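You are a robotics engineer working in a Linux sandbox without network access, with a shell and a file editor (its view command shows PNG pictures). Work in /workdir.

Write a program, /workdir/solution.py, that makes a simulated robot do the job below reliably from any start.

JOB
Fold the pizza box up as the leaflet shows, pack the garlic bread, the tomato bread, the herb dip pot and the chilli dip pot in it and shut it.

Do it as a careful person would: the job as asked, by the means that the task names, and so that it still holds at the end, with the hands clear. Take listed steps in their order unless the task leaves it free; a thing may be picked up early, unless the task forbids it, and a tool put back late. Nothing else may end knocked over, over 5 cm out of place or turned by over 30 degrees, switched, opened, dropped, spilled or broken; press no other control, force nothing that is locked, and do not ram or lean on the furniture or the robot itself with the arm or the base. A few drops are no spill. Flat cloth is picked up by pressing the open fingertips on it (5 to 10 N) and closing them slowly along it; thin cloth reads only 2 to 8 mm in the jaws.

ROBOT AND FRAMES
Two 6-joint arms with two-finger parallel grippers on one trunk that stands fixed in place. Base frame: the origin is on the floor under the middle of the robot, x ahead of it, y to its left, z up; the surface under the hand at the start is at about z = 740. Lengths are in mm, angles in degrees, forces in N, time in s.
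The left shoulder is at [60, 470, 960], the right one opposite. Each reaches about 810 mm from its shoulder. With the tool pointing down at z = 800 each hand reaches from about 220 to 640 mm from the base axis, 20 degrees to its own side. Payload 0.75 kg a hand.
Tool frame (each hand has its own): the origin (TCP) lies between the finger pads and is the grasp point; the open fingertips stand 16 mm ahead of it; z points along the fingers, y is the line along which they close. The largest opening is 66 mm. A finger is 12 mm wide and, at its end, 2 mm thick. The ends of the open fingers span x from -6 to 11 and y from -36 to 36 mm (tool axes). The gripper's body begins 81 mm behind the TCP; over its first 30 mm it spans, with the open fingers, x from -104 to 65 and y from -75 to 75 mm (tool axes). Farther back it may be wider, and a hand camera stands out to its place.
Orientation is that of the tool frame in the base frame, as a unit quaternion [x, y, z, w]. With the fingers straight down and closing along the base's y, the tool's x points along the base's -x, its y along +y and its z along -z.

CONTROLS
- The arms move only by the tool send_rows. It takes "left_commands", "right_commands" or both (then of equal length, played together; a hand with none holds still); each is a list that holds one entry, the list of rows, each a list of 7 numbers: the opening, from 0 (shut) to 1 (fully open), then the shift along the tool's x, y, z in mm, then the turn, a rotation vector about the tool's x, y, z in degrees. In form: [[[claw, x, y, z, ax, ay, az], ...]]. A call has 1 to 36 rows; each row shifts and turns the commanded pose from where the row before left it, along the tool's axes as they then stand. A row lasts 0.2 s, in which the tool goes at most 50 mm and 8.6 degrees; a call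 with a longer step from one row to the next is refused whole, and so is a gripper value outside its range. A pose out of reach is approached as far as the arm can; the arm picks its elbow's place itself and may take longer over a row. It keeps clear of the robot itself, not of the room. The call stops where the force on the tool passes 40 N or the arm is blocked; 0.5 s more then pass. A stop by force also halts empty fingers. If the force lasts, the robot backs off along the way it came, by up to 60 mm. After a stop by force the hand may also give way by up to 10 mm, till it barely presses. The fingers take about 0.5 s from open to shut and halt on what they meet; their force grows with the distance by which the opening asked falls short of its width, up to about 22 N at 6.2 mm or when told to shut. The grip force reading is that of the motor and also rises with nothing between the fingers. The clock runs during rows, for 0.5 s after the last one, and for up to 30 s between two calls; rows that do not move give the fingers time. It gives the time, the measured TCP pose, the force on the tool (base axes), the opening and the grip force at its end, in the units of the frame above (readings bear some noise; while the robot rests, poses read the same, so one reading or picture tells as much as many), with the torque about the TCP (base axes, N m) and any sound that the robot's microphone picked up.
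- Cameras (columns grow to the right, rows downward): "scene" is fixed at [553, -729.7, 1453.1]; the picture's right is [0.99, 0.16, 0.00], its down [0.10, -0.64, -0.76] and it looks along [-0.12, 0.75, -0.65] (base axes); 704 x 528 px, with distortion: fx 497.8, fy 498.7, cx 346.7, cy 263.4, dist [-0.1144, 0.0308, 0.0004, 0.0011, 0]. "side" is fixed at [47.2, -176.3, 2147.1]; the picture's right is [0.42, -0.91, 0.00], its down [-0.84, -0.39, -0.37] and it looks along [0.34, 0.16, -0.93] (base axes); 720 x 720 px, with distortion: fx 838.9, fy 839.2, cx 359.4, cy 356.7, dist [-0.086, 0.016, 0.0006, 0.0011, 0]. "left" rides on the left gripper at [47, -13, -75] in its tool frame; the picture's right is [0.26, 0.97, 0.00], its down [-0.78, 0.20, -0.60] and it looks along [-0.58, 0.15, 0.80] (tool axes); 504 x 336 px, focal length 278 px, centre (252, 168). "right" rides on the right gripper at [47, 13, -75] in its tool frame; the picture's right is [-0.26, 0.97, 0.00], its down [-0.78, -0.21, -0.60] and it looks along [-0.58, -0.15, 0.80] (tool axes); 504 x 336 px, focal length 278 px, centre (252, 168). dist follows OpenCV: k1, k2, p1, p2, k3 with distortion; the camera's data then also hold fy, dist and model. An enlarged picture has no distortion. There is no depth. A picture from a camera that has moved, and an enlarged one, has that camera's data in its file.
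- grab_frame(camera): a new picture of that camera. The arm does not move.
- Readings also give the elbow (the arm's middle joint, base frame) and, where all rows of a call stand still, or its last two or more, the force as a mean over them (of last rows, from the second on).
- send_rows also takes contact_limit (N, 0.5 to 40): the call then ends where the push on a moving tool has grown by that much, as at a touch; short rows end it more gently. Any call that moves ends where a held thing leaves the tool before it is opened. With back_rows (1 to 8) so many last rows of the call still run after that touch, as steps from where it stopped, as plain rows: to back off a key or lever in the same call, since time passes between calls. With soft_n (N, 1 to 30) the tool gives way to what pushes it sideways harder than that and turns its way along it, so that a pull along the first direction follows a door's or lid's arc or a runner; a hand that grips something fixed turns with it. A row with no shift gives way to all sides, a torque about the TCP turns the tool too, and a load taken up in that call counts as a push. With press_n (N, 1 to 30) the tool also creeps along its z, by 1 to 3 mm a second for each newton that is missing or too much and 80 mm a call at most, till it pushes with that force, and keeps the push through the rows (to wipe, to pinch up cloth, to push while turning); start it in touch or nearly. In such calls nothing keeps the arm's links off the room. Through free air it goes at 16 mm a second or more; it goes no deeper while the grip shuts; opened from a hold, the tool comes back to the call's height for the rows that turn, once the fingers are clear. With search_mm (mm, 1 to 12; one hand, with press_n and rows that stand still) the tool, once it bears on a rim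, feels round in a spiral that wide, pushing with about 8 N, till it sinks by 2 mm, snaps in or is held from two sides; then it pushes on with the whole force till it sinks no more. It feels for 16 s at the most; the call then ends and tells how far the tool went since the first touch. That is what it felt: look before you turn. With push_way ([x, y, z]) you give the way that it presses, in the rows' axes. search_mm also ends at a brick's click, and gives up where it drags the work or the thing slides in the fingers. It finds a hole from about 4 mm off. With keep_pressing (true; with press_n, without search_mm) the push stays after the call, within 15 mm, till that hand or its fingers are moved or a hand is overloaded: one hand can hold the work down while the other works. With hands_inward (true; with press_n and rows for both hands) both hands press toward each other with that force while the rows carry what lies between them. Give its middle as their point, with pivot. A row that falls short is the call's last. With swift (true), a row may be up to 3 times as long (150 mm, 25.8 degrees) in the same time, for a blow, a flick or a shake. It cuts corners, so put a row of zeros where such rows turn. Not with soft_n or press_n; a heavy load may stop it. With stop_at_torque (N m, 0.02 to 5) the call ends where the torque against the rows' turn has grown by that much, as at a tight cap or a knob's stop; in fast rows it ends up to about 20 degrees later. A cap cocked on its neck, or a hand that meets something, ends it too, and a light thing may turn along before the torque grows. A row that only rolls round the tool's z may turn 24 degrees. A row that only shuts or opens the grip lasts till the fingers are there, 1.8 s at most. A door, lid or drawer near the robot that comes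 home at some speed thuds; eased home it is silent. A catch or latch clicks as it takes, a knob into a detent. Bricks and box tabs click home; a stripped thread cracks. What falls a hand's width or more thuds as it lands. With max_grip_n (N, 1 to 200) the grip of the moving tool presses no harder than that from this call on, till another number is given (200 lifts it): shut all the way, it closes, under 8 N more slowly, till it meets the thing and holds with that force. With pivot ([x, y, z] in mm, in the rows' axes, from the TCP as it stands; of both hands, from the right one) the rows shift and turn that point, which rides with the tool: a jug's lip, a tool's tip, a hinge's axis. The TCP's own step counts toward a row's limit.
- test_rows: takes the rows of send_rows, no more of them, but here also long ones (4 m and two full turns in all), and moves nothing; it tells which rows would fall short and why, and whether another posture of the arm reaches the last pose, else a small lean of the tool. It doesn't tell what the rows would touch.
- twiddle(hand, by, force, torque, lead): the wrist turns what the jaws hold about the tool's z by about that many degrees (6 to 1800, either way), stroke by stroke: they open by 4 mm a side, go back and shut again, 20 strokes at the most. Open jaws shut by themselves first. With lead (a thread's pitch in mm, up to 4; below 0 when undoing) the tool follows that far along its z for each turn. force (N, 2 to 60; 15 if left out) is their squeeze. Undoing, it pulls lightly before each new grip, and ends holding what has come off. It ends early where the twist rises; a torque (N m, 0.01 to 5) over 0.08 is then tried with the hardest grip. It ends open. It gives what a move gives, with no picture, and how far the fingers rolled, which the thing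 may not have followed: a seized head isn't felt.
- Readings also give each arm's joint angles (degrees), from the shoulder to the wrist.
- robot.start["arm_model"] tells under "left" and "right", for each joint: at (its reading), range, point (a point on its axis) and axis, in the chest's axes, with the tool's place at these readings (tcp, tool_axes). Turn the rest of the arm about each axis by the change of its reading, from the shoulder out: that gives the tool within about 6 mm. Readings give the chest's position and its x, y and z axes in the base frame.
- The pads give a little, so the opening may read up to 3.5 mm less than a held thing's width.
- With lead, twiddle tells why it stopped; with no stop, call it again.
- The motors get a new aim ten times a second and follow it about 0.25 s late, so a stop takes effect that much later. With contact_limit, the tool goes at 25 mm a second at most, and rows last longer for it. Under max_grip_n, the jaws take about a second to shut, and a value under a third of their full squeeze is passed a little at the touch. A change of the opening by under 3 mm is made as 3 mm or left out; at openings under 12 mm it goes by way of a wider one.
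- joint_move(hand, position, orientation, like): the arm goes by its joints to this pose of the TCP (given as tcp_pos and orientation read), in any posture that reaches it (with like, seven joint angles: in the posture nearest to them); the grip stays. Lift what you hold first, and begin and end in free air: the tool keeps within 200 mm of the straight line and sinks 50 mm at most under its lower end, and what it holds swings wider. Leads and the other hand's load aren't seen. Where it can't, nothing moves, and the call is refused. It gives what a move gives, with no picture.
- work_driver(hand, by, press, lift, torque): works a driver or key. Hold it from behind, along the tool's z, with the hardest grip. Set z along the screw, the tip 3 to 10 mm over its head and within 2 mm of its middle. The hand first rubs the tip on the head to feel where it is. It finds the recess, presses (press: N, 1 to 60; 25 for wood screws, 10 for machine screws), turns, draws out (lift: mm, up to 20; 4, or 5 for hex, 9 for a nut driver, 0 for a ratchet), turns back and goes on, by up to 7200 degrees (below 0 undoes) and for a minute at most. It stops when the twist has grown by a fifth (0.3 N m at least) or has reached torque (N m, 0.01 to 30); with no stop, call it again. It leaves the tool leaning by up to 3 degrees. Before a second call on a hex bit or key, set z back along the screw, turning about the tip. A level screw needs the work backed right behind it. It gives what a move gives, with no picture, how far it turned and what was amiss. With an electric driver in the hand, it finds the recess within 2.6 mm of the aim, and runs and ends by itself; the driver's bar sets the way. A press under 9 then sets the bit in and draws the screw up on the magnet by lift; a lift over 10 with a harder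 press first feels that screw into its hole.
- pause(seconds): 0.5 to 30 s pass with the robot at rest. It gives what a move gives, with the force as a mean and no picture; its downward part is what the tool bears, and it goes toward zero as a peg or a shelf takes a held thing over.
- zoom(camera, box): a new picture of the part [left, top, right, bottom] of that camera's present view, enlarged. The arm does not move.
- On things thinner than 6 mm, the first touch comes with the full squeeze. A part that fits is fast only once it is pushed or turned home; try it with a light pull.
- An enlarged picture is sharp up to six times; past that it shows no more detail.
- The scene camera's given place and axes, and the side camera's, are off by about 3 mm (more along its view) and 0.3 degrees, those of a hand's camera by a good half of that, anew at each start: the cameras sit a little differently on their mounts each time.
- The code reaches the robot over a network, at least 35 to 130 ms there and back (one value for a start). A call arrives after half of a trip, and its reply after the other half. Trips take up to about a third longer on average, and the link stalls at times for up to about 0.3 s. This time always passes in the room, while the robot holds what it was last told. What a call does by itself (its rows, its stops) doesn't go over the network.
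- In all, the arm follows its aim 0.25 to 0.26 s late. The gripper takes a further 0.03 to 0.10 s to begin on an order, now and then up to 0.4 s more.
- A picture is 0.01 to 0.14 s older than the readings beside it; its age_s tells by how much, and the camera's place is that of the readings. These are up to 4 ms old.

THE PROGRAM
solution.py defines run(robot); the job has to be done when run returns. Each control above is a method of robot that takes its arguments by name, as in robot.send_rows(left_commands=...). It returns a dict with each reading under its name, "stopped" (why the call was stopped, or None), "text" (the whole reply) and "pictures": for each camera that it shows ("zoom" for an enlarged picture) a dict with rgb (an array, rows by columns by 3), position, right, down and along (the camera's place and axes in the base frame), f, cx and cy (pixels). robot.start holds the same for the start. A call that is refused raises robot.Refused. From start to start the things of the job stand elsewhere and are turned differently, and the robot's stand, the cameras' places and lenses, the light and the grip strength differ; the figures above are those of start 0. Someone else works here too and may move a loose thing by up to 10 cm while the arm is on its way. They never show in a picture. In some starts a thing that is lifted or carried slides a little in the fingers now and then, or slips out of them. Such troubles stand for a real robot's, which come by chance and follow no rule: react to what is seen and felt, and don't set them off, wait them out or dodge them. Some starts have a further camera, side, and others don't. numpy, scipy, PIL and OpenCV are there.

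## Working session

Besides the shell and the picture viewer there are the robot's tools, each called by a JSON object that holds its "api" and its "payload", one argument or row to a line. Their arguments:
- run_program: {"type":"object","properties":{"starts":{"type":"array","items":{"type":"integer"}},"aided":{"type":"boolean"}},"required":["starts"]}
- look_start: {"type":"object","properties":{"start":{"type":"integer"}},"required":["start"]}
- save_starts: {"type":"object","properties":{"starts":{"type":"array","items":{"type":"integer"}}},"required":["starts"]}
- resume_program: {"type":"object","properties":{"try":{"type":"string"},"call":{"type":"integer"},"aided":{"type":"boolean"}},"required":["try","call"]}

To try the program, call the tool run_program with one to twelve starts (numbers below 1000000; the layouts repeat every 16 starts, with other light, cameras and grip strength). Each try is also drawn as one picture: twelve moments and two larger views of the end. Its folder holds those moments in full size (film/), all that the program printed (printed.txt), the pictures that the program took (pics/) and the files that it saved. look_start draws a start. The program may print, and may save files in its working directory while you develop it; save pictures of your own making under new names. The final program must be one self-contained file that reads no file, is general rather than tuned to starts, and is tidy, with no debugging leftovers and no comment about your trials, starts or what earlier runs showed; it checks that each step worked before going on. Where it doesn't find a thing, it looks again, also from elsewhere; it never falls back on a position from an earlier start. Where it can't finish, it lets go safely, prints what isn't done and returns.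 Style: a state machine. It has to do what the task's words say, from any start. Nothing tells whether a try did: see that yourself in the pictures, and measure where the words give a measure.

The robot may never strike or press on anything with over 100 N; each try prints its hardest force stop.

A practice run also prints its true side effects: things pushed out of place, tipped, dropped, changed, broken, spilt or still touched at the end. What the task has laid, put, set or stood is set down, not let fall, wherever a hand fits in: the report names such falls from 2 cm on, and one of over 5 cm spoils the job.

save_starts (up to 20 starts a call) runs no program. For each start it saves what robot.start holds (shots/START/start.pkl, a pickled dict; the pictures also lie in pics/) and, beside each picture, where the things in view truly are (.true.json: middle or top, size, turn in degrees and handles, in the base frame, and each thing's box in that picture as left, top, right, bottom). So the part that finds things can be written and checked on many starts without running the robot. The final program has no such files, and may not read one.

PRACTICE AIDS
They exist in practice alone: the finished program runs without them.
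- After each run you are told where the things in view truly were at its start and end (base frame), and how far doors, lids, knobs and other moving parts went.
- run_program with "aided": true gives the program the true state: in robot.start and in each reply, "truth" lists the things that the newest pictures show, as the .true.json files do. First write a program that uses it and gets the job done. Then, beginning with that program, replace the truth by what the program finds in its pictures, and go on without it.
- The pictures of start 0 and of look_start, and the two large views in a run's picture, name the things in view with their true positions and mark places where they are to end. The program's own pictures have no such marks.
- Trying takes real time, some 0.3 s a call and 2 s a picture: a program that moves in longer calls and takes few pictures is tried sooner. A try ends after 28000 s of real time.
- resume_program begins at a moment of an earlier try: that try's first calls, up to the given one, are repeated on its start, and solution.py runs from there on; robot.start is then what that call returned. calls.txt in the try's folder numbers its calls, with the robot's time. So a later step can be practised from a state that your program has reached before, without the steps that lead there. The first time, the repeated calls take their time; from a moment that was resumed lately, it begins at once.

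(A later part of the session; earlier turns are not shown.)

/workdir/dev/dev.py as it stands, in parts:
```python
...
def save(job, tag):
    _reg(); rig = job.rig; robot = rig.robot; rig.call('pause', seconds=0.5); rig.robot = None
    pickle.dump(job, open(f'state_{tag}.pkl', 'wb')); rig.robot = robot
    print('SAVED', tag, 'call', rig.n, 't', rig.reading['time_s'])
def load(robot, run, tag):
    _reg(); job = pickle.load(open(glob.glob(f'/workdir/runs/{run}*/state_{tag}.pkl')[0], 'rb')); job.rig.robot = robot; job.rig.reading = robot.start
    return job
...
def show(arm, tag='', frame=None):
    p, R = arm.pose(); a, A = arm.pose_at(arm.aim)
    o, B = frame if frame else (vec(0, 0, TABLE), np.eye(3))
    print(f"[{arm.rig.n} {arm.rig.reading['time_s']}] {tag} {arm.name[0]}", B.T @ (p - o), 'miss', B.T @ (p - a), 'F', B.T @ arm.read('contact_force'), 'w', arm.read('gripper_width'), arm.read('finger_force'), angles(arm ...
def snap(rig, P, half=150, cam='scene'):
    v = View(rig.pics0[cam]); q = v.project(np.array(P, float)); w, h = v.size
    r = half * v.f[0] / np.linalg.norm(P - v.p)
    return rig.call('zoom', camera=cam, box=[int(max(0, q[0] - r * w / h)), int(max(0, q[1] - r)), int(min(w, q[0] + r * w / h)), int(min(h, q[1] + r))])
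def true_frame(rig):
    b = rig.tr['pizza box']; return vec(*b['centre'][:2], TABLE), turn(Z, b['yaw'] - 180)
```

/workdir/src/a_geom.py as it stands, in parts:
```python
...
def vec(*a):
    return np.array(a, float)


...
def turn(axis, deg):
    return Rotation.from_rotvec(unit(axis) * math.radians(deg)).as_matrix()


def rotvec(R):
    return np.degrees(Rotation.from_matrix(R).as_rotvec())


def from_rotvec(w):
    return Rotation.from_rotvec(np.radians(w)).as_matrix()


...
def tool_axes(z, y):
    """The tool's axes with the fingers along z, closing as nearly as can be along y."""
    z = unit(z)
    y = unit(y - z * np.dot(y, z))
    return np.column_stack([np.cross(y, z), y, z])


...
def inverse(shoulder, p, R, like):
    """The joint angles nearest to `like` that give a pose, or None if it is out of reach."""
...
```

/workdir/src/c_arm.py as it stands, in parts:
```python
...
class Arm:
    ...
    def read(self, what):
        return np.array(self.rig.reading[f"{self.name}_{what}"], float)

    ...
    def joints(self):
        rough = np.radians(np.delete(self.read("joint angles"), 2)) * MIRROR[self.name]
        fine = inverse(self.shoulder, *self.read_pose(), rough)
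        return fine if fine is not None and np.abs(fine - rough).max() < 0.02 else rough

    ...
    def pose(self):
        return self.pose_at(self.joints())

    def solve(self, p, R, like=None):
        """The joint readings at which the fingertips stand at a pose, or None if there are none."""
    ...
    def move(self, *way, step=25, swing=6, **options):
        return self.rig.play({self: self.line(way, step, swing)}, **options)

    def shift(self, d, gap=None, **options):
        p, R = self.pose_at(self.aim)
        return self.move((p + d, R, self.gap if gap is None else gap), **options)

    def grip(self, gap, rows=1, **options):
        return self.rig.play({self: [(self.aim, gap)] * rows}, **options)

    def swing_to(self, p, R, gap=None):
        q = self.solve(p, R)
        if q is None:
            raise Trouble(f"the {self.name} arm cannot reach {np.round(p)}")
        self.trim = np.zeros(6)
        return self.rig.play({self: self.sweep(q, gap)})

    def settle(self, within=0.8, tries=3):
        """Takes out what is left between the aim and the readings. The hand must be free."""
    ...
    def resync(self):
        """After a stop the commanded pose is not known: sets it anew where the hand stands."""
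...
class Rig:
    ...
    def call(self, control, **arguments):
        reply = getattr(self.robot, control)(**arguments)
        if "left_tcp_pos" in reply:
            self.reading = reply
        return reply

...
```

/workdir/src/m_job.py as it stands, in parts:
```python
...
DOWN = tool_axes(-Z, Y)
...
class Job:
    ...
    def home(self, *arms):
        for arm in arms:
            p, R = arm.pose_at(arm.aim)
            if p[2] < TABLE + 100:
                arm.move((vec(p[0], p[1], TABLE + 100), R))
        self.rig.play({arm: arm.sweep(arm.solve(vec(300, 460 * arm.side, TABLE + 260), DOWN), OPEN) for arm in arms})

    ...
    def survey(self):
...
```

```bash
cd /workdir; cat src/d_blank.py src/m_job.py dev/dev.py build.sh exp/e1.py dev/z.sh
```

```text
# ------------------------------------------------------------ the flat blank

HALF_OUTLINE = [
    [(0, 198.7), (32, 198.7), (35.5, 201.7), (65, 201.7), (69.5, 198.7), (85, 198.7), (88.5, 151), (88.5, 147.5)],
    [(95, 148), (95, 154.5), (127.5, 154.5), (137.5, 134), (137.5, 94), (139.5, 94), (139.5, -92), (137.5, -92),
     (137.3, -128), (127, -147), (95, -147)],
    [(87.5, -150), (94, -151), (100, -154.5), (110, -164.5), (118.7, -177), (127, -193.5), (127, -303.5),
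     (87.5, -320), (87.5, -327), (82, -328), (70, -365.8), (0, -365.8)]]


def outline_points():
    """Points on the upper edge of the flat blank in its own frame, and their outward normals."""
    points, normals = [], []
    for run in HALF_OUTLINE:
        for a, b in zip(np.array(run), np.array(run[1:])):
            length = np.linalg.norm(b - a)
            if length > 8:
                for t in np.arange(2.5, length - 2, 4) / length:
                    points.append([*(a + t * (b - a)), 3])
                    normals.append([(a - b)[1] / length, (b - a)[0] / length, 0])
    mirror = vec(-1, 1, 1)
    return np.r_[points, points * mirror], np.r_[normals, normals * mirror]


def top_view(view, image, corner, shape, mm, z, outside=np.nan):
    """The image as it lies on a level plane: index i runs along x and j along y."""
    i, j = np.indices(shape)
    P = np.stack([corner[0] + mm * i, corner[1] + mm * j, np.full(shape, z)], -1)
    return sample(image, view.project(P), outside=outside)


def search_blank(views):
    """Tries the blank's shape all over the table. Returns its middle, its turn and how well it fits."""
    corner, shape, mm = vec(-100, -750), (280, 400), 4.0
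    evidence = np.zeros(shape, np.float32)
    for view in views:
        tint = warmth(view.rgb) / (view.rgb.sum(-1, dtype=np.float32) + 60)
        tint = np.nan_to_num(top_view(view, tint, corner, shape, mm, TABLE))
        evidence += np.clip((np.abs(tint) - 0.04) / 0.04, 0, 1) * np.sign(tint)
    half = np.concatenate(HALF_OUTLINE)
    ring = np.r_[half, half[::-1] * [-1, 1]]
    best = (-1, None, None)
    for yaw in range(-180, 180, 3):
        inner = np.zeros((201, 201), np.uint8)
        cv2.fillPoly(inner, [np.round((ring @ turn(Z, yaw)[:2, :2].T)[:, ::-1] / mm + 100).astype(np.int32)], 1)
        rim = cv2.dilate(inner, np.ones((13, 13))) - inner
        border = inner - cv2.erode(inner, np.ones((13, 13)))
        kernel = inner / inner.sum() + border / border.sum() - 1.5 * rim / rim.sum()
        score = cv2.filter2D(evidence, -1, kernel.astype(np.float32), borderType=cv2.BORDER_CONSTANT)
        at = np.unravel_index(np.argmax(score), shape)
        if score[at] > best[0]:
            best = (score[at], vec(*(corner + mm * np.array(at)), TABLE), yaw)
    return best[1], best[2], best[0] / 3.5 / len(views)


def fit_to_blank(view, origin, yaw, about, reaches, spread):
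    """Shifts and turns a camera about a point till the flat blank's outline fits its picture.

    Returns the correction, its information matrix and how many edge points fit."""
    P, N = outline_points()
    B = turn(Z, yaw)
    P, N = origin + P @ B.T, N @ B.T
    warm = warmth(view.rgb)
    hidden = cv2.dilate(((view.rgb.max(-1) < 75) & (np.abs(warm) < 14)).astype(np.uint8), np.ones((7, 7)))
    x, prior = np.zeros(6), np.diag(1 / np.repeat(spread, 3)**2)
    for reach in reaches:
        seen = view.moved(x, about)
        Q = P - np.outer(((seen.p - P) * N).sum(1) > 0, 3 * Z)
        q, n = seen.normals(Q, np.cross(N, Z), N)
        offset, found = steps_down(warm, hidden, q, n, reach, 22)
        hits = q + offset[:, None] * n
        found &= (np.nan_to_num(sample(warm, hits + 2.5 * n), nan=99) < 30) & ((Q - seen.p) @ seen.R[:, 2] > 30)
        Q, n, hits = Q[found], n[found], hits[found]
        for _ in range(4):
            r, J = jacobian(lambda x: ((view.moved(x, about).project(Q) - hits) * n).sum(1), x)
            w = 1 / (1 + (6 * r / reach)**2)**2 / (0.2 * reach)**2
            information = J.T @ (J * w[:, None])
            x = x - np.linalg.solve(information + prior, J.T @ (w * r) + prior @ x)
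    return x, information, int((np.abs(r) < 0.8).sum())


def calibrate(arm, shots, origin, yaw):
    """Fits the arm's build errors to pictures of the flat blank. Returns how many pictures agree."""
    arm.find_mount([view for view, _ in shots])
    for reaches, spread in (((45, 32, 22, 14, 8, 5, 3), (12, 5)), ((12, 6, 3, 3), (6, 1.5))):
        sightings = []
        for view, q in shots:
            tcp, R = forward(arm.shoulder, q, arm.error)
            x, information, count = fit_to_blank(arm.in_room(view, q), origin, yaw, tcp, reaches, spread)
            if count > 40:
                doubt = np.linalg.inv(information + 1e-4 * np.eye(6)) + np.diag(np.repeat([0.35, 0.1], 3)**2)
                sightings.append((q, tcp + x[:3], from_rotvec(x[3:]) @ R, np.linalg.cholesky(np.linalg.inv(doubt)).T))
        if not sightings:
            return 0

        def misfit(e):
            poses = [forward(arm.shoulder, q, e) for q, *_ in sightings]
            return np.concatenate([weight @ np.r_[p - tcp, rotvec(R @ axes.T)]
                                   for (p, R), (_, tcp, axes, weight) in zip(poses, sightings)] + [e / ERROR_SPREAD])

        fit = least_squares(misfit, arm.error, loss="soft_l1", max_nfev=25)
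        arm.error = fit.x
    misses = np.linalg.norm(fit.fun[:6 * len(sightings)].reshape(-1, 6), axis=1)
    DEBUG(arm.name, "calib", misses, arm.error, arm.mount)
    return int((misses < 5).sum())


# ------------------------------------------------------------------- the job

DOWN = tool_axes(-Z, Y)
# The hand's turn about the vertical, its pitch and roll, and the camera's distance from the blank.
CALIBRATION_VIEWS = [(-135, 30, 0, 330), (-95, 15, 25, 290), (-60, 25, -15, 340), (-10, 0, 0, 280),
                     (0, 25, 20, 330), (50, 15, -25, 280), (95, 25, 10, 340), (135, 35, -10, 300)]


class Job:
    def __init__(self, robot):
        self.rig = Rig(robot)
        self.left, self.right = self.rig.arms
        self.fixed = {name: View(picture) for name, picture in robot.start["pictures"].items() if name not in HANDS}
        self.origin, self.yaw = None, None

    def home(self, *arms):
        for arm in arms:
            p, R = arm.pose_at(arm.aim)
            if p[2] < TABLE + 100:
                arm.move((vec(p[0], p[1], TABLE + 100), R))
        self.rig.play({arm: arm.sweep(arm.solve(vec(300, 460 * arm.side, TABLE + 260), DOWN), OPEN) for arm in arms})

    def grab(self, name):
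        view = View(self.rig.call("grab_frame", camera=name)["pictures"][name])
        return view.placed(self.fixed[name].p, self.fixed[name].R)

    def enlarge(self, name, points, margin):
        """An enlarged picture from a fixed camera of the room around some points."""
        whole = self.fixed[name]
        q = whole.project(points)
        middle = (q.min(0) + q.max(0)) / 2
        half = np.ptp(q, axis=0) / 2 + margin * whole.f[0] / np.linalg.norm(points.mean(0) - whole.p)
        half = whole.size * np.clip((half / whole.size).max(), 1 / 12, 0.5)
        middle = np.clip(middle, half, whole.size - half)
        box = np.r_[middle - half, middle + half].round().astype(int).tolist()
        return View(self.rig.call("zoom", camera=name, box=box)["pictures"]["zoom"]).placed(whole.p, whole.R)

    def survey(self):
        self.home(self.left, self.right)
        origin, yaw, score = search_blank([self.grab(name) for name in self.fixed])
        rim = origin + outline_points()[0] @ turn(Z, yaw).T
        close = {name: self.enlarge(name, rim, 25) for name in self.fixed}
        x, _, count = fit_to_blank(close["scene"], origin, yaw, origin, (20, 12, 8, 5, 3), (10, 1))
        self.origin, self.yaw = origin - x[:3] * [1, 1, 0], yaw - x[5]
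        for name, view in close.items():
            x, _, count = fit_to_blank(view, self.origin, self.yaw, self.origin, (14, 8, 5, 3, 3), (6, 0.5))
            DEBUG(name, x, count)
            self.fixed[name] = self.fixed[name].moved(x, self.origin)
        for arm, v in ((self.left, 70), (self.right, -170)):
            shots = []
            for spin, pitch, roll, distance in CALIBRATION_VIEWS:
                R = turn(Z, (spin - 42) * arm.side) @ DOWN @ turn(Y, pitch) @ turn(X, roll * arm.side)
                sight = R @ unit(vec(-0.45, 0.15 * arm.side, 0.8))
                p = self.origin + turn(Z, self.yaw) @ vec(0, v, 0) - distance * sight + R @ vec(-47, 0, 91)
                p[2] = max(p[2], TABLE + 110)
                p[0] = min(p[0], 520)
                q = arm.solve(p, R)
                while q is None or q[2] < 0.6:
                    p += 20 * unit(arm.shoulder - p)
                    q = arm.solve(p, R)
                self.rig.play({arm: arm.sweep(q)})
                shots.append((arm.raw_view(), arm.joints()))
            calibrate(arm, shots, self.origin, self.yaw)
            self.home(arm)

# development helpers, appended after the src modules
import pickle, os, time, glob
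from PIL import Image
np.set_printoptions(precision=1, suppress=True, linewidth=200)
def DEBUG(*a): print(*a)
_call = Rig.call
def _logged(self, control, **kw):
    r = _call(self, control, **kw)
    self.n = getattr(self, 'n', 0) + 1
    if 'truth' in r: self.tr = {t['name']: t for t in r['truth']}
    if r.get('stopped'): print('  STOP', self.reading['time_s'], r['stopped'][:150])
    for l in r['text'].split('\n'):
        if 'sound' in l.lower() or 'heard' in l.lower() or 'short' in l.lower(): print('  >>', self.reading['time_s'], l[:150])
    return r
Rig.call = _logged
import sys, types
def _reg():
    m = types.ModuleType('devmod'); sys.modules['devmod'] = m
    for k, v in list(globals().items()):
        if isinstance(v, type) and v.__module__ in (__name__, 'devmod'): v.__module__ = 'devmod'; setattr(m, k, v)
def save(job, tag):
    _reg(); rig = job.rig; robot = rig.robot; rig.call('pause', seconds=0.5); rig.robot = None
    pickle.dump(job, open(f'state_{tag}.pkl', 'wb')); rig.robot = robot
    print('SAVED', tag, 'call', rig.n, 't', rig.reading['time_s'])
def load(robot, run, tag):
    _reg(); job = pickle.load(open(glob.glob(f'/workdir/runs/{run}*/state_{tag}.pkl')[0], 'rb')); job.rig.robot = robot; job.rig.reading = robot.start
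    return job
def angles(rig):
    T = getattr(rig, 'tr', {}); b = T.get('pizza box')
    sh = lambda k: ''.join(w[0] for w in k[10:].split()).upper() if k[10:] != 'lid' else 'LID'
    return f"box {b and (b['centre'], b['yaw'], b['tilt'])} " + ' '.join(f"{sh(k)}={t['now']}" for k, t in sorted(T.items()) if 'now' in t and k.startswith('pizza') and abs(t['now']) > 0.4)
def show(arm, tag='', frame=None):
    p, R = arm.pose(); a, A = arm.pose_at(arm.aim)
    o, B = frame if frame else (vec(0, 0, TABLE), np.eye(3))
    print(f"[{arm.rig.n} {arm.rig.reading['time_s']}] {tag} {arm.name[0]}", B.T @ (p - o), 'miss', B.T @ (p - a), 'F', B.T @ arm.read('contact_force'), 'w', arm.read('gripper_width'), arm.read('finger_force'), angles(arm.rig))
def snap(rig, P, half=150, cam='scene'):
    v = View(rig.pics0[cam]); q = v.project(np.array(P, float)); w, h = v.size
    r = half * v.f[0] / np.linalg.norm(P - v.p)
    return rig.call('zoom', camera=cam, box=[int(max(0, q[0] - r * w / h)), int(max(0, q[1] - r)), int(min(w, q[0] + r * w / h)), int(min(h, q[1] + r))])
def true_frame(rig):
    b = rig.tr['pizza box']; return vec(*b['centre'][:2], TABLE), turn(Z, b['yaw'] - 180)
#!/bin/bash
# build.sh exp.py : dev build;  build.sh : final build
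cd /workdir
if [ -n "$1" ]; then cat src/*.py dev/dev.py "$1" > solution.py; else cat src/*.py | python3 dev/strip.py > solution.py; fi
python3 -m py_compile solution.py
def run(robot):
    job=Job(robot); rig=job.rig; rig.pics0=robot.start['pictures']
    job.survey(); print(job.origin,job.yaw,true_frame(rig)[0]); save(job,'cal')
    L=job.left; O,B=job.origin,turn(Z,job.yaw); F=(O,B); U,V=B[:,0],B[:,1]
    R=turn(V,-2.6)@tool_axes(-Z,U)
    if L.solve(O+B@vec(-110,0,30),R) is None or abs(L.solve(O+B@vec(-110,0,30),R)[5])>2: R=R@turn(Z,180)
    L.swing_to(O+B@vec(-111,0,60),R); show(L,'above',F)
    L.move((O+B@vec(-111,0,8),R)); show(L,'near',F); L.settle(); show(L,'settled',F)
    snap(rig,O+B@vec(-111,0,20),90); rig.call('grab_frame',camera='left')
    L.move((O+B@vec(-111,0,0),R),step=3); show(L,'touch',F)
    L.move((O+B@vec(-111,0,-6),R),step=3); show(L,'press',F)
    snap(rig,O+B@vec(-111,0,20),90)
    L.grip(50,rows=3,max_grip_n=7); show(L,'squeeze',F)
    snap(rig,O+B@vec(-111,0,20),90)
    w=float(L.read('gripper_width')); piv=O+B@vec(-111+w/2,0,-4.5); p0=O+B@vec(-111,0,-6)
    for a in (5,10,20,30,40):
        Q=turn(V,a); L.move((piv+Q@(p0-piv),Q@R,45),swing=3); snap(rig,O+B@vec(-111,0,20),90); show(L,f'roll{a}',F)
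    L.grip(66,rows=2); L.shift(vec(0,0,60)); snap(rig,O+B@vec(-111,0,20),90); show(L,'off',F)
    for i in range(3):
        rig.call('pause',seconds=5); show(L,'wait',F)
#!/bin/bash
# z.sh cols width first count [pattern]: mosaic of the newest run's pictures
cd /workdir; d=${RUN:-$(ls -d runs/* | tail -1)}
python3 dev/mos.py $1 $2 $(ls $d/pics/*${5:-zoom}*.png | grep -v /000_ | tail -n $3 | head -${4:-99})
```

```bash
cd /workdir; ls start0/pics; cat start0/pics/000_scene.json | head -50; ls shots/0 shots/0/pics; cat dev/mos.py; nproc; free -g; python3 -c "import mujoco" 
```

```text
000_left.json
000_left.png
000_right.json
000_right.png
000_scene.json
000_scene.png
000_side.json
000_side.png
{"position": [553.0, -729.7, 1453.1], "right": [0.9874, 0.1583, 0.0], "down": [0.1025, -0.6392, -0.7622], "along": [-0.1207, 0.7526, -0.6473], "f": 497.8, "cx": 346.7, "cy": 263.4, "fy": 498.7, "dist": [-0.1144, 0.0308, 0.0004, 0.0011, 0], "model": "radial", "age_s": 0.081}shots/0:
pics
start.pkl

shots/0/pics:
000_left.json
000_left.png
000_left.true.json
000_right.json
000_right.png
000_right.true.json
000_scene.json
000_scene.png
000_scene.true.json
000_side.json
000_side.png
000_side.true.json
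import sys
from PIL import Image,ImageDraw
# mos.py cols width files...
cols=int(sys.argv[1]); w=int(sys.argv[2]); fs=sys.argv[3:]
ims=[Image.open(f).convert('RGB') for f in fs]
ims=[i.resize((w,int(i.height*w/i.width)),Image.LANCZOS) for i in ims]
h=max(i.height for i in ims); rows=(len(ims)+cols-1)//cols
o=Image.new('RGB',(w*cols,h*rows))
for k,i in enumerate(ims):
    ImageDraw.Draw(i).text((3,3),fs[k].split('/')[-1],fill=(255,255,0)); o.paste(i,((k%cols)*w,(k//cols)*h))
o.save('/tmp/a.png')
2
               total        used        free      shared  buff/cache   available
Mem:               3           0           3           0           0           3
Swap:              0           0           0
```

View /workdir/start0/pics/000_side.png

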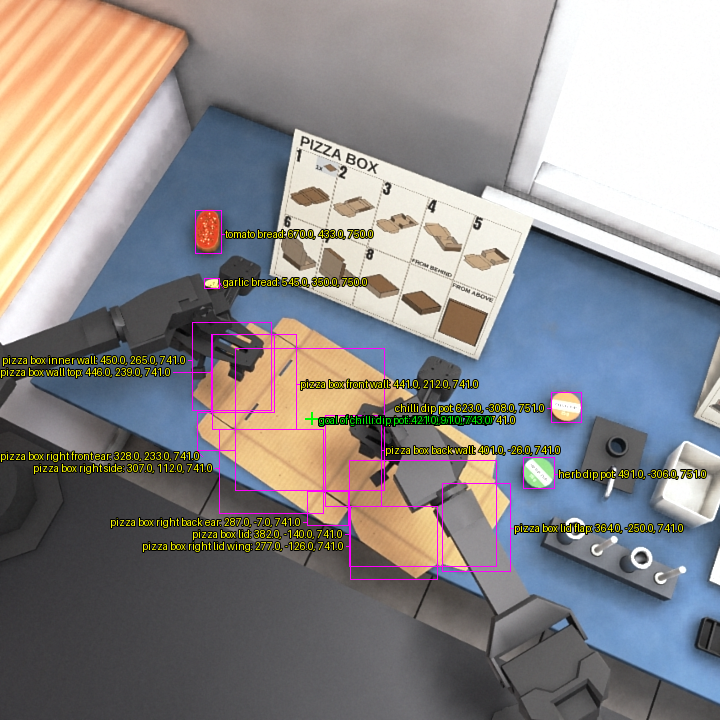

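View /workdir/start0/pics/000_scene.png

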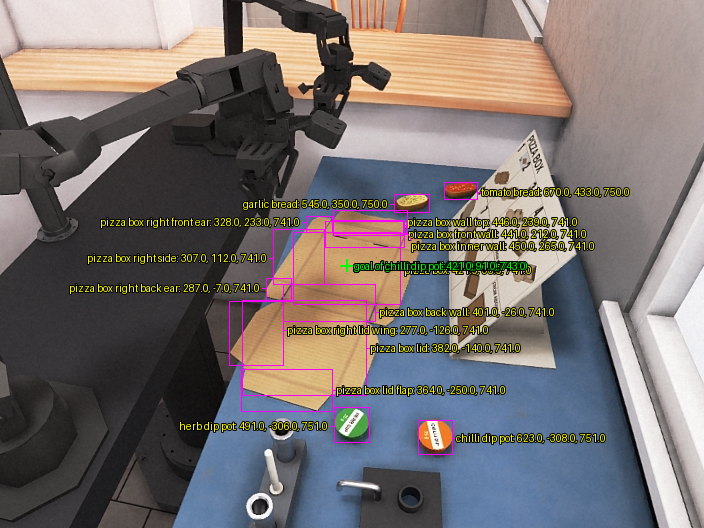

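```bash
cd /workdir; ls runs/002_start0/pics runs/003_start0/pics | head -60; ls runs/008_start0/pics; cat shots/0/pics/000_side.true.json | python3 -c "
import json,sys
d=json.load(sys.stdin)
for t in (d if isinstance(d,list) else d.get('things',d)): print(t)
" | cut -c1-400
```

```text
runs/002_start0/pics:
000_left.json
000_left.png
000_right.json
000_right.png
000_scene.json
000_scene.png
000_side.json
000_side.png
001_zoom.json
001_zoom.png
002_zoom.json
002_zoom.png
003_zoom.json
003_zoom.png
004_zoom.json
004_zoom.png
005_zoom.json
005_zoom.png
006_zoom.json
006_zoom.png
009_zoom.json
009_zoom.png
010_zoom.json
010_zoom.png
011_zoom.json
011_zoom.png
012_zoom.json
012_zoom.png
013_zoom.json
013_zoom.png

runs/003_start0/pics:
000_left.json
000_left.png
000_right.json
000_right.png
000_scene.json
000_scene.png
000_side.json
000_side.png
003_zoom.json
003_zoom.png
004_zoom.json
004_zoom.png
005_right.json
005_right.png
008_zoom.json
008_zoom.png
009_zoom.json
009_zoom.png
010_right.json
010_right.png
012_zoom.json
012_zoom.png
013_zoom.json
013_zoom.png
014_right.json
014_right.png
000_left.json
000_left.png
000_right.json
000_right.png
000_scene.json
000_scene.png
000_side.json
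000_side.png
002_scene.json
002_scene.png
003_side.json
003_side.png
004_zoom.json
004_zoom.png
005_zoom.json
005_zoom.png
008_left.json
008_left.png
010_left.json
010_left.png
012_left.json
012_left.png
015_left.json
015_left.png
017_left.json
017_left.png
019_left.json
019_left.png
022_left.json
022_left.png
024_left.json
024_left.png
029_right.json
029_right.png
031_right.json
031_right.png
034_right.json
034_right.png
036_right.json
036_right.png
038_right.json
038_right.png
041_right.json
041_right.png
043_right.json
043_right.png
045_right.json
045_right.png
055_zoom.json
055_zoom.png
056_left.json
056_left.png
059_zoom.json
059_zoom.png
062_zoom.json
062_zoom.png
064_zoom.json
064_zoom.png
066_zoom.json
066_zoom.png
068_zoom.json
068_zoom.png
071_zoom.json
071_zoom.png
073_zoom.json
073_zoom.png
076_zoom.json
076_zoom.png
{'name': 'pizza box', 'centre': [421.0, 93.0, 741.0], 'size': [183.0, 193.0, 3.0], 'yaw': 170.0, 'tilt': 0, 'foot_top_z': [740.0, 743.0], 'box': [235, 348, 384, 490]}
{'name': 'garlic bread', 'centre': [545.0, 350.0, 750.0], 'size': [48.0, 89.0, 20.0], 'yaw': -57.0, 'tilt': 0, 'foot_top_z': [740.0, 760.0], 'box': [204, 278, 219, 288]}
{'name': 'pizza box inside', 'top': [421.0, 91.0, 743.0], 'size': [156.0, 156.0], 'yaw': 170.0}
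{'name': 'tomato bread', 'centre': [670.0, 433.0, 750.0], 'size': [48.0, 90.0, 20.0], 'yaw': -63.0, 'tilt': 0, 'foot_top_z': [740.0, 760.0], 'box': [195, 210, 221, 253]}
{'name': 'herb dip pot', 'centre': [491.0, -306.0, 751.0], 'size': [53.0, 53.0, 22.0], 'yaw': -114.0, 'tilt': 0, 'foot_top_z': [740.0, 762.0], 'box': [523, 457, 554, 488]}
{'name': 'chilli dip pot', 'centre': [623.0, -308.0, 751.0], 'size': [53.0, 53.0, 22.0], 'yaw': -76.0, 'tilt': 0, 'foot_top_z': [740.0, 762.0], 'box': [551, 392, 581, 422]}
{'name': 'pizza box right front ear', 'centre': [328.0, 233.0, 741.0], 'handles': [[336.0, 254.0, 741.0]], 'moves': 'turns', 'axis': [0.99, -0.17, 0.0], 'pivot': [322.0, 204.0, 741.0], 'now': -0.0, 'shut_open': [90.0, 0.0], 'box': [197, 412, 235, 450]}
{'name': 'pizza box front wall', 'centre': [441.0, 212.0, 741.0], 'moves': 'turns', 'axis': [0.99, -0.17, 0.0], 'pivot': [437.0, 188.0, 741.0], 'now': -0.0, 'shut_open': [90.0, 0.0], 'box': [212, 334, 296, 429]}
{'name': 'pizza box wall top', 'centre': [446.0, 239.0, 741.0], 'moves': 'turns', 'axis': [0.99, -0.17, 0.0], 'pivot': [445.0, 235.0, 741.0], 'now': -0.0, 'shut_open': [90.0, 0.0], 'box': [211, 334, 274, 412]}
{'name': 'pizza box inner wall', 'centre': [450.0, 265.0, 741.0], 'handles': [[453.0, 281.0, 741.0]], 'moves': 'turns', 'axis': [0.99, -0.17, 0.0], 'pivot': [446.0, 242.0, 741.0], 'now': 0.0, 'shut_open': [90.0, 0.0], 'box': [192, 322, 271, 410]}
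{'name': 'pizza box right side', 'centre': [307.0, 112.0, 741.0], 'moves': 'turns', 'axis': [0.17, 0.99, 0.0], 'pivot': [331.0, 108.0, 741.0], 'now': 0.0, 'shut_open': [90.0, 0.0], 'box': [219, 429, 323, 513]}
{'name': 'pizza box lid', 'centre': [382.0, -140.0, 741.0], 'moves': 'turns', 'axis': [-0.99, 0.17, 0.0], 'pivot': [397.0, -50.0, 741.0], 'now': 0.0, 'shut_open': [90.0, 0.0], 'box': [349, 460, 496, 566]}
{'name': 'pizza box right lid wing', 'centre': [277.0, -126.0, 741.0], 'handles': [[262.0, -135.0, 741.0]], 'moves': 'turns', 'axis': [0.17, 0.99, 0.0], 'pivot': [296.0, -126.0, 741.0], 'now': 0.0, 'shut_open': [90.0, 0.0], 'box': [350, 506, 437, 579]}
{'name': 'pizza box back wall', 'centre': [401.0, -26.0, 741.0], 'moves': 'turns', 'axis': [-0.99, 0.17, 0.0], 'pivot': [405.0, -3.0, 741.0], 'now': -0.0, 'shut_open': [90.0, 0.0], 'box': [325, 415, 381, 506]}
{'name': 'pizza box right back ear', 'centre': [287.0, -7.0, 741.0], 'handles': [[288.0, -28.0, 741.0]], 'moves': 'turns', 'axis': [-0.99, 0.17, 0.0], 'pivot': [291.0, 20.0, 741.0], 'now': 0.0, 'shut_open': [90.0, 0.0], 'box': [307, 491, 348, 525]}
{'name': 'pizza box lid flap', 'centre': [364.0, -250.0, 741.0], 'handles': [[361.0, -262.0, 741.0]], 'moves': 'turns', 'axis': [-0.99, 0.17, 0.0], 'pivot': [367.0, -230.0, 741.0], 'now': 0.0, 'shut_open': [90.0, 0.0], 'box': [442, 483, 510, 571]}
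```

```bash
cd /workdir; python3 dev/mos.py 3 480 runs/002_start0/pics/00[1-6]_zoom.png
```

```text
(no output)
```

View /tmp/a.png

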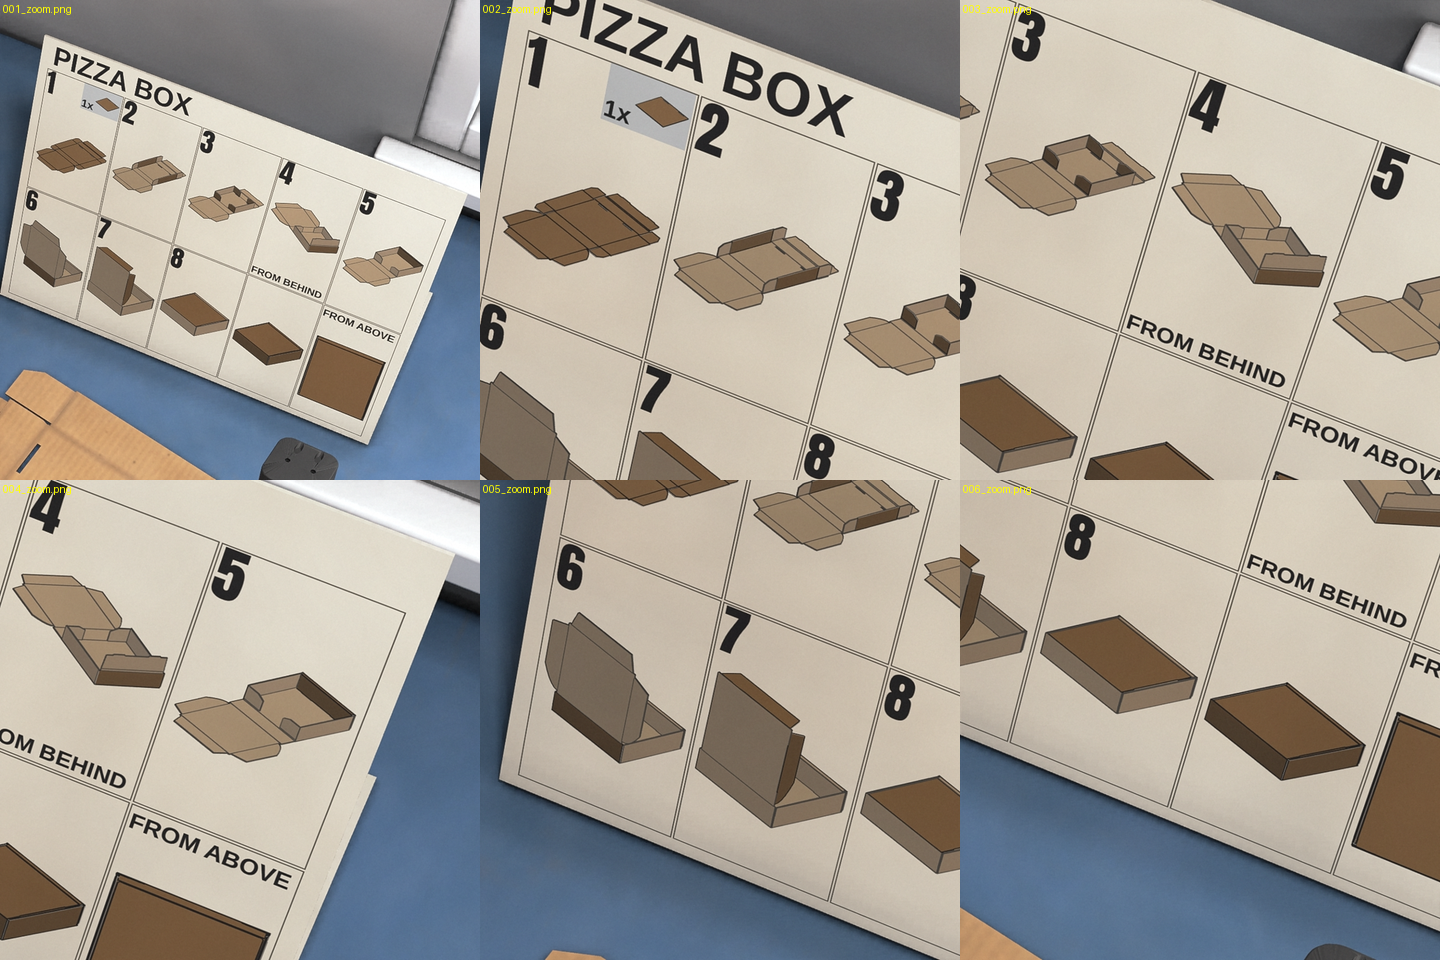

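```bash
cd /workdir; python3 - <<'E'
import re
s=open('src/m_job.py').read()
s=s.replace("""    def survey(self):
        self.home(self.left, self.right)""","""    def survey(self):
        for arm in self.rig.arms:
            arm.resync()
        self.home(self.left, self.right)""")
open('src/m_job.py','w').write(s)
E
cat > exp/e2.py <<'E'
def run(robot):
    job=Job(robot); rig=job.rig; rig.pics0=robot.start['pictures']
    job.survey(); print(job.origin,job.yaw,true_frame(rig)[0]); save(job,'cal')
    L=job.left; O,B=job.origin,turn(Z,job.yaw); F=(O,B); U,V=B[:,0],B[:,1]
    R=turn(V,-2.6)@tool_axes(-Z,U)
    if L.solve(O+B@vec(-110,0,30),R) is None or abs(L.solve(O+B@vec(-110,0,30),R)[5])>2: R=R@turn(Z,180)
    L.swing_to(O+B@vec(-110,0,60),R); show(L,'above',F)
    L.move((O+B@vec(-110,0,8),R)); show(L,'near',F); L.settle(); show(L,'settled',F)
    D=-18
    L.move((O+B@vec(-110,0,D),R),step=5); show(L,'press',F)
    snap(rig,O+B@vec(-111,0,20),70)
    L.grip(50,rows=2,max_grip_n=12); show(L,'squeeze',F)
    snap(rig,O+B@vec(-111,0,20),70)
    w=float(L.read('gripper_width')); p0=O+B@vec(-110,0,1.5); piv=p0+B@vec(w/2,0,1.5)
    for a in (10,20,30,40):
        Q=turn(V,a); L.move((piv+Q@(p0-piv)+Z*D,Q@R,40),swing=5); snap(rig,O+B@vec(-111,0,20),70); show(L,f'roll{a}',F); print(rotvec(L.pose()[1]@R.T)@B)
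    L.grip(66,rows=2); L.shift(vec(0,0,70)); snap(rig,O+B@vec(-111,0,20),70); show(L,'off',F)
    for i in range(2):
        rig.call('pause',seconds=5); rig.call('grab_frame',camera='side'); show(L,'wait',F)
E
./build.sh exp/e2.py; cat dev/last.sh
```

```text
#!/bin/bash
cd /workdir; for d in $(ls -d runs/$(ls runs | tail -1 | cut -c1-3)*); do echo $d; cat $d/printed.txt; done
```

{"api": "run_program", "payload": {
  "starts": [0],
  "aided": true
}}

```text
start 0: the program ran to its end; ended at 93 s after 66 calls; force stops 1, the hardest at 40 N; side effects: none; picture: runs/009_start0/film.png
truly, at the start (base frame, mm): pizza box middle [421.0, 93.0, 741.0], turned 170.0 degrees; garlic bread middle [545.0, 350.0, 750.0], turned -57.0 degrees; pizza box inside top [421.0, 91.0, 743.0], turned 170.0 degrees; tomato bread middle [670.0, 433.0, 750.0], turned -63.0 degrees; herb dip pot middle [491.0, -306.0, 751.0], turned -114.0 degrees; chilli dip pot middle [623.0, -308.0, 751.0], turned -76.0 degrees; pizza box right front ear middle [328.0, 233.0, 741.0], turned to -0.0 degrees (shut 90.0, open 0.0); pizza box front wall middle [441.0, 212.0, 741.0], turned to -0.0 degrees (shut 90.0, open 0.0); pizza box wall top middle [446.0, 239.0, 741.0], turned to -0.0 degrees (shut 90.0, open 0.0); pizza box inner wall middle [450.0, 265.0, 741.0], turned to 0.0 degrees (shut 90.0, open 0.0); pizza box right side middle [307.0, 112.0, 741.0], turned to 0.0 degrees (shut 90.0, open 0.0); pizza box lid middle [382.0, -140.0, 741.0], turned to 0.0 degrees (shut 90.0, open 0.0); pizza box right lid wing middle [277.0, -126.0, 741.0], turned to 0.0 degrees (shut 90.0, open 0.0); pizza box back wall middle [401.0, -26.0, 741.0], turned to -0.0 degrees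 (shut 90.0, open 0.0); pizza box right back ear middle [287.0, -7.0, 741.0], turned to 0.0 degrees (shut 90.0, open 0.0); pizza box lid flap middle [364.0, -250.0, 741.0], turned to 0.0 degrees (shut 90.0, open 0.0)
truly, at the end (base frame, mm): pizza box middle [438.0, 83.0, 741.0], turned 170.0 degrees; garlic bread middle [545.0, 350.0, 750.0], turned -57.0 degrees; pizza box inside top [437.0, 81.0, 743.0], turned 170.0 degrees; tomato bread middle [670.0, 433.0, 750.0], turned -63.0 degrees; herb dip pot middle [491.0, -306.0, 751.0], turned -114.0 degrees; chilli dip pot middle [623.0, -308.0, 751.0], turned -76.0 degrees; pizza box right side middle [324.0, 103.0, 742.0], turned to 0.0 degrees (shut 90.0, open 0.0); pizza box right back ear middle [302.0, -15.0, 742.0], turned to 0.1 degrees (shut 90.0, open 0.0); pizza box right front ear middle [346.0, 224.0, 742.0], turned to 0.4 degrees (shut 90.0, open 0.0); pizza box back wall middle [416.0, -36.0, 741.0], turned to -0.0 degrees (shut 90.0, open 0.0); pizza box front wall middle [459.0, 202.0, 742.0], turned to 0.2 degrees (shut 90.0, open 0.0); pizza box wall top middle [464.0, 229.0, 742.0], turned to -0.0 degrees (shut 90.0, open 0.0); pizza box inner wall middle [469.0, 255.0, 742.0], turned to -0.0 degrees (shut 90.0, open 0.0); pizza box left side middle [551.0, 62.0, 741.0], turned to -0.0 degrees (shut 90.0, open 0.0); pump barrel middle [405.0, -492.0, 794.0], turned -90.0 degrees; pump plunger middle [405.0, -438.0, 811.0], turned -90.0 degrees
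truly, parts that move: pizza box right front ear turns from 90 (shut) to 0 (open) degrees: -0 at the start, -0 to 0.4 on the way, 0.4 at the end; pizza box front wall turns from 90 (shut) to 0 (open) degrees: -0 at the start, -0 to 0.2 on the way, 0.2 at the end; pizza box wall top turns from 90 (shut) to 0 (open) degrees: -0 at the start, -0 to -0 on the way, -0 at the end; pizza box inner wall turns from 90 (shut) to 0 (open) degrees: 0 at the start, 0 to 0 on the way, -0 at the end; pizza box right side turns from 90 (shut) to 0 (open) degrees: 0 at the start, 0 to 0.3 on the way, 0 at the end; pizza box lid turns from 90 (shut) to 0 (open) degrees: 0 at the start, 0 to 0 on the way, 0 at the end; pizza box right lid wing turns from 90 (shut) to 0 (open) degrees: 0 at the start, 0 to 0 on the way, 0 at the end; pizza box back wall turns from 90 (shut) to 0 (open) degrees: -0 at the start, -0 to 0.1 on the way, -0 at the end
scene [-0.   0.   2.8  0.1  0.2  0. ] 150
side [ 2.1  1.2 -1.8 -0.2 -0.1 -0.1] 332
left calib [1.2 0.6 1.2 1.  2.  1.6 0.5 1.2] [-0.  -0.2 -0.1 -1.2  0.7  2.4  5.7  5.1 -1.8  1.  -0.7  0.1  0.   1.1 -0.5  0.  -0.7  0.1 -0.   0.   0. ] [ 1.2 -0.4 -0.6]
right calib [1.4 1.1 1.5 1.6 1.  1.3 1.9 1.6] [ 0.7  0.2  0.5 -4.1  1.2  3.8  4.6  7.9 -0.   1.5  0.2 -0.3 -0.1  1.5 -0.   0.1  0.2  1.1  0.1 -0.2  0. ] [-1.5 -0.8  3.4]
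[423.2  93.2 740. ] -9.692106141880831 [421.  93. 740.]
SAVED cal call 42 t 62.2
[43 66.0] above l [-111.4   -0.2   60.5] miss [-1.4 -0.2  0.5] F [-3.7  3.1  0.9] w 66.1 0.1 box ([421.0, 93.0, 741.0], 170.0, 0) 
[44 67.1] near l [-110.7   -0.1    8.8] miss [-0.7 -0.1  0.8] F [ 1.3 -0.8  0.5] w 66.1 0.2 box ([421.0, 93.0, 741.0], 170.0, 0) 
[46 68.7] settled l [-110.7    0.3    8.1] miss [-0.7  0.3  0.1] F [ 3.1 -4.2 -3.4] w 66.1 0.0 box ([421.0, 93.0, 741.0], 170.0, 0) 
  STOP 71.0 stopped in row 6 (left hand): the force on the tool passed its limit at 40 N (the readings are from after the stop); the commanded pose is now the mea
[48 71.8] press l [-109.8    1.9   -0.9] miss [-0.1 -0.1  0.1] F [ 0.2 -0.7 -0.4] w 66.1 0.1 box ([422.0, 92.0, 741.0], 170.0, 0) 
[50 73.5] squeeze l [-108.8    1.5   -0.7] miss [ 0.9 -0.5  0.3] F [ 1.2 -1.4 -1.1] w 50.1 0.1 box ([426.0, 90.0, 741.0], 170.0, 0) 
[53 74.6] roll10 l [-106.7   -3.8    2.6] miss [ 3.2 -3.8 14.7] F [-8.7  6.5 21.8] w 38.4 0.1 box ([431.0, 86.0, 741.0], 170.0, 0) 
[-0.8  9.  -0.1]
[55 75.6] roll20 l [-105.6   -3.9    6. ] miss [ 3.4 -3.9 13.9] F [-7.2  6.3 21. ] w 37.8 0.0 box ([431.0, 86.0, 741.0], 170.0, 0) 
[-0.8 19.1  0.1]
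[57 76.9] roll30 l [-104.4   -4.     9.7] miss [ 3.  -4.  13.5] F [-5.5  4.3 17.6] w 38.1 0.0 box ([431.0, 86.0, 741.0], 170.0, 0) 
[-0.9 29.3  0.1]
[59 78.0] roll40 l [-102.6   -4.2   13.1] miss [ 2.5 -4.2 13.1] F [-5.4  3.3 14.9] w 38.1 0.0 box ([431.0, 86.0, 741.0], 170.0, 0) 
[-1.  39.7  0. ]
[62 81.3] off l [-106.1    0.1   69.7] miss [-1.   0.1 -0.3] F [ 0.9  0.1 -3.2] w 65.8 0.0 box ([438.0, 83.0, 741.0], 170.0, 0) 
[64 87.0] wait l [-105.1   -0.3   71.4] miss [-0.  -0.3  1.5] F [ 1.3 -1.  -2.8] w 65.8 0.1 box ([438.0, 83.0, 741.0], 170.0, 0) 
[66 92.6] wait l [-103.8   -0.8   72.1] miss [ 1.3 -0.8  2.2] F [ 5.2 -4.3 -2.2] w 65.8 0.0 box ([438.0, 83.0, 741.0], 170.0, 0)
```

```bash
cd /workdir; ls runs/009_start0; sed -n 44,50p runs/009_start0/calls.txt | cut -c1-600; dev/z.sh 4 360 7
```

```text
calls.txt
film
film.png
pics
printed.txt
solution.py
state_cal.pkl
44 67.1 s send_rows
45 67.9 s send_rows
46 68.7 s send_rows
47 71.0 s send_rows
48 71.8 s joint_move
49 72.1 s zoom
50 73.5 s send_rows
```

View /tmp/a.png

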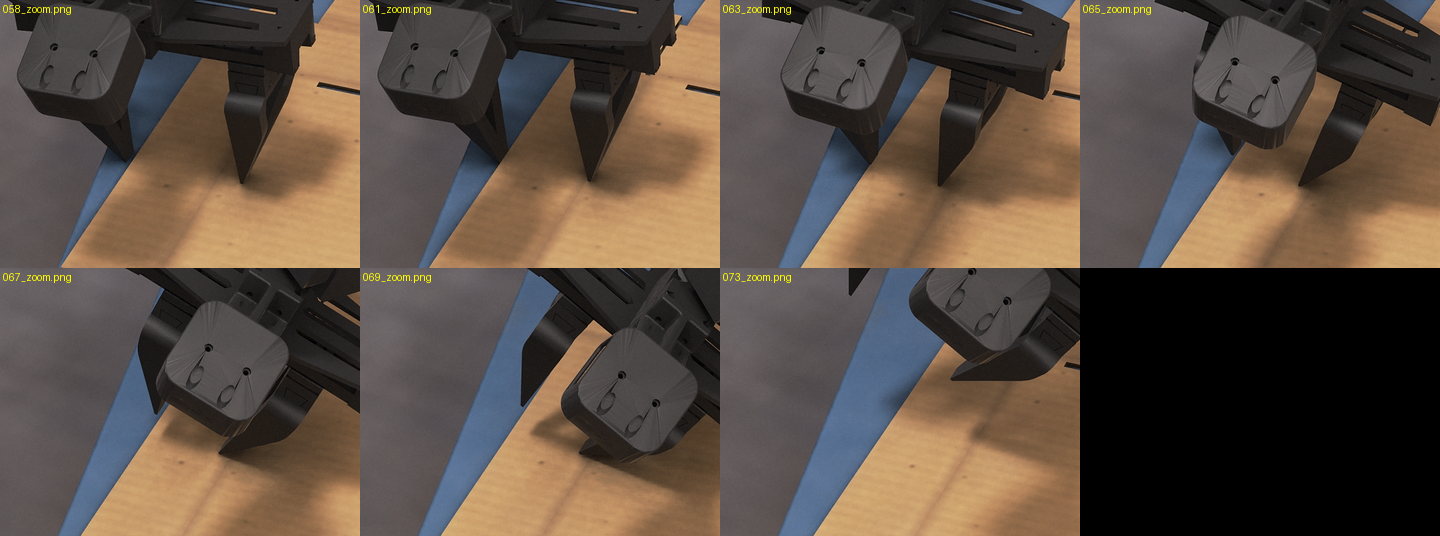

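```bash
cd /workdir; cat > exp/e3.py <<'E'
def run(robot):
    job=load(robot,'009','cal'); rig=job.rig
    O,B=job.origin,turn(Z,job.yaw); F=(O,B); U,V=B[:,0],B[:,1]
    log=[]
    def rec(a): log.append((a.name,a.shoulder,inverse(a.shoulder,*a.sent,a.aim),a.joints(),a.read('contact_force'),a.read('wrist_torque'),a.aim))
    rng=np.random.default_rng(0)
    L=job.left
    for P,R in ((vec(400,330,0),DOWN),(vec(330,330,0),turn(X,-25)@DOWN@turn(Z,60)),(vec(450,300,0),turn(Y,-25)@DOWN@turn(Z,-60))):
        L.swing_to(P+Z*800,R,0)
        for k in range(8):
            L.move((P+Z*800+rng.normal(0,8,3),R@from_rotvec(rng.normal(0,3,3)))); rec(L)
        L.move((P+Z*748,R))
        for z in (742,739,736,733,730,727,730,734,738,742):
            r=L.move((P+Z*z,R),step=2); rec(L); show(L,f'z{z}')
            if r: break
        L.move((P+Z*800,R))
    pickle.dump(log,open('log.pkl','wb'))
    L.swing_to(vec(400,330,760),DOWN); p,R=L.sent
    r=rig.call('send_rows',left_commands=[[[0,0,0,8,0,0,0]]*8]); print(r['text'])
    r=rig.call('send_rows',left_commands=[[[0,0,0,-8,0,0,0]]*3]); print(r['text'])
    r=rig.call('send_rows',left_commands=[[[0,0,0,8,0,0,0]]*8],contact_limit=5); print(r['text'])
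E
./build.sh exp/e3.py
```

```text
(no output)
```

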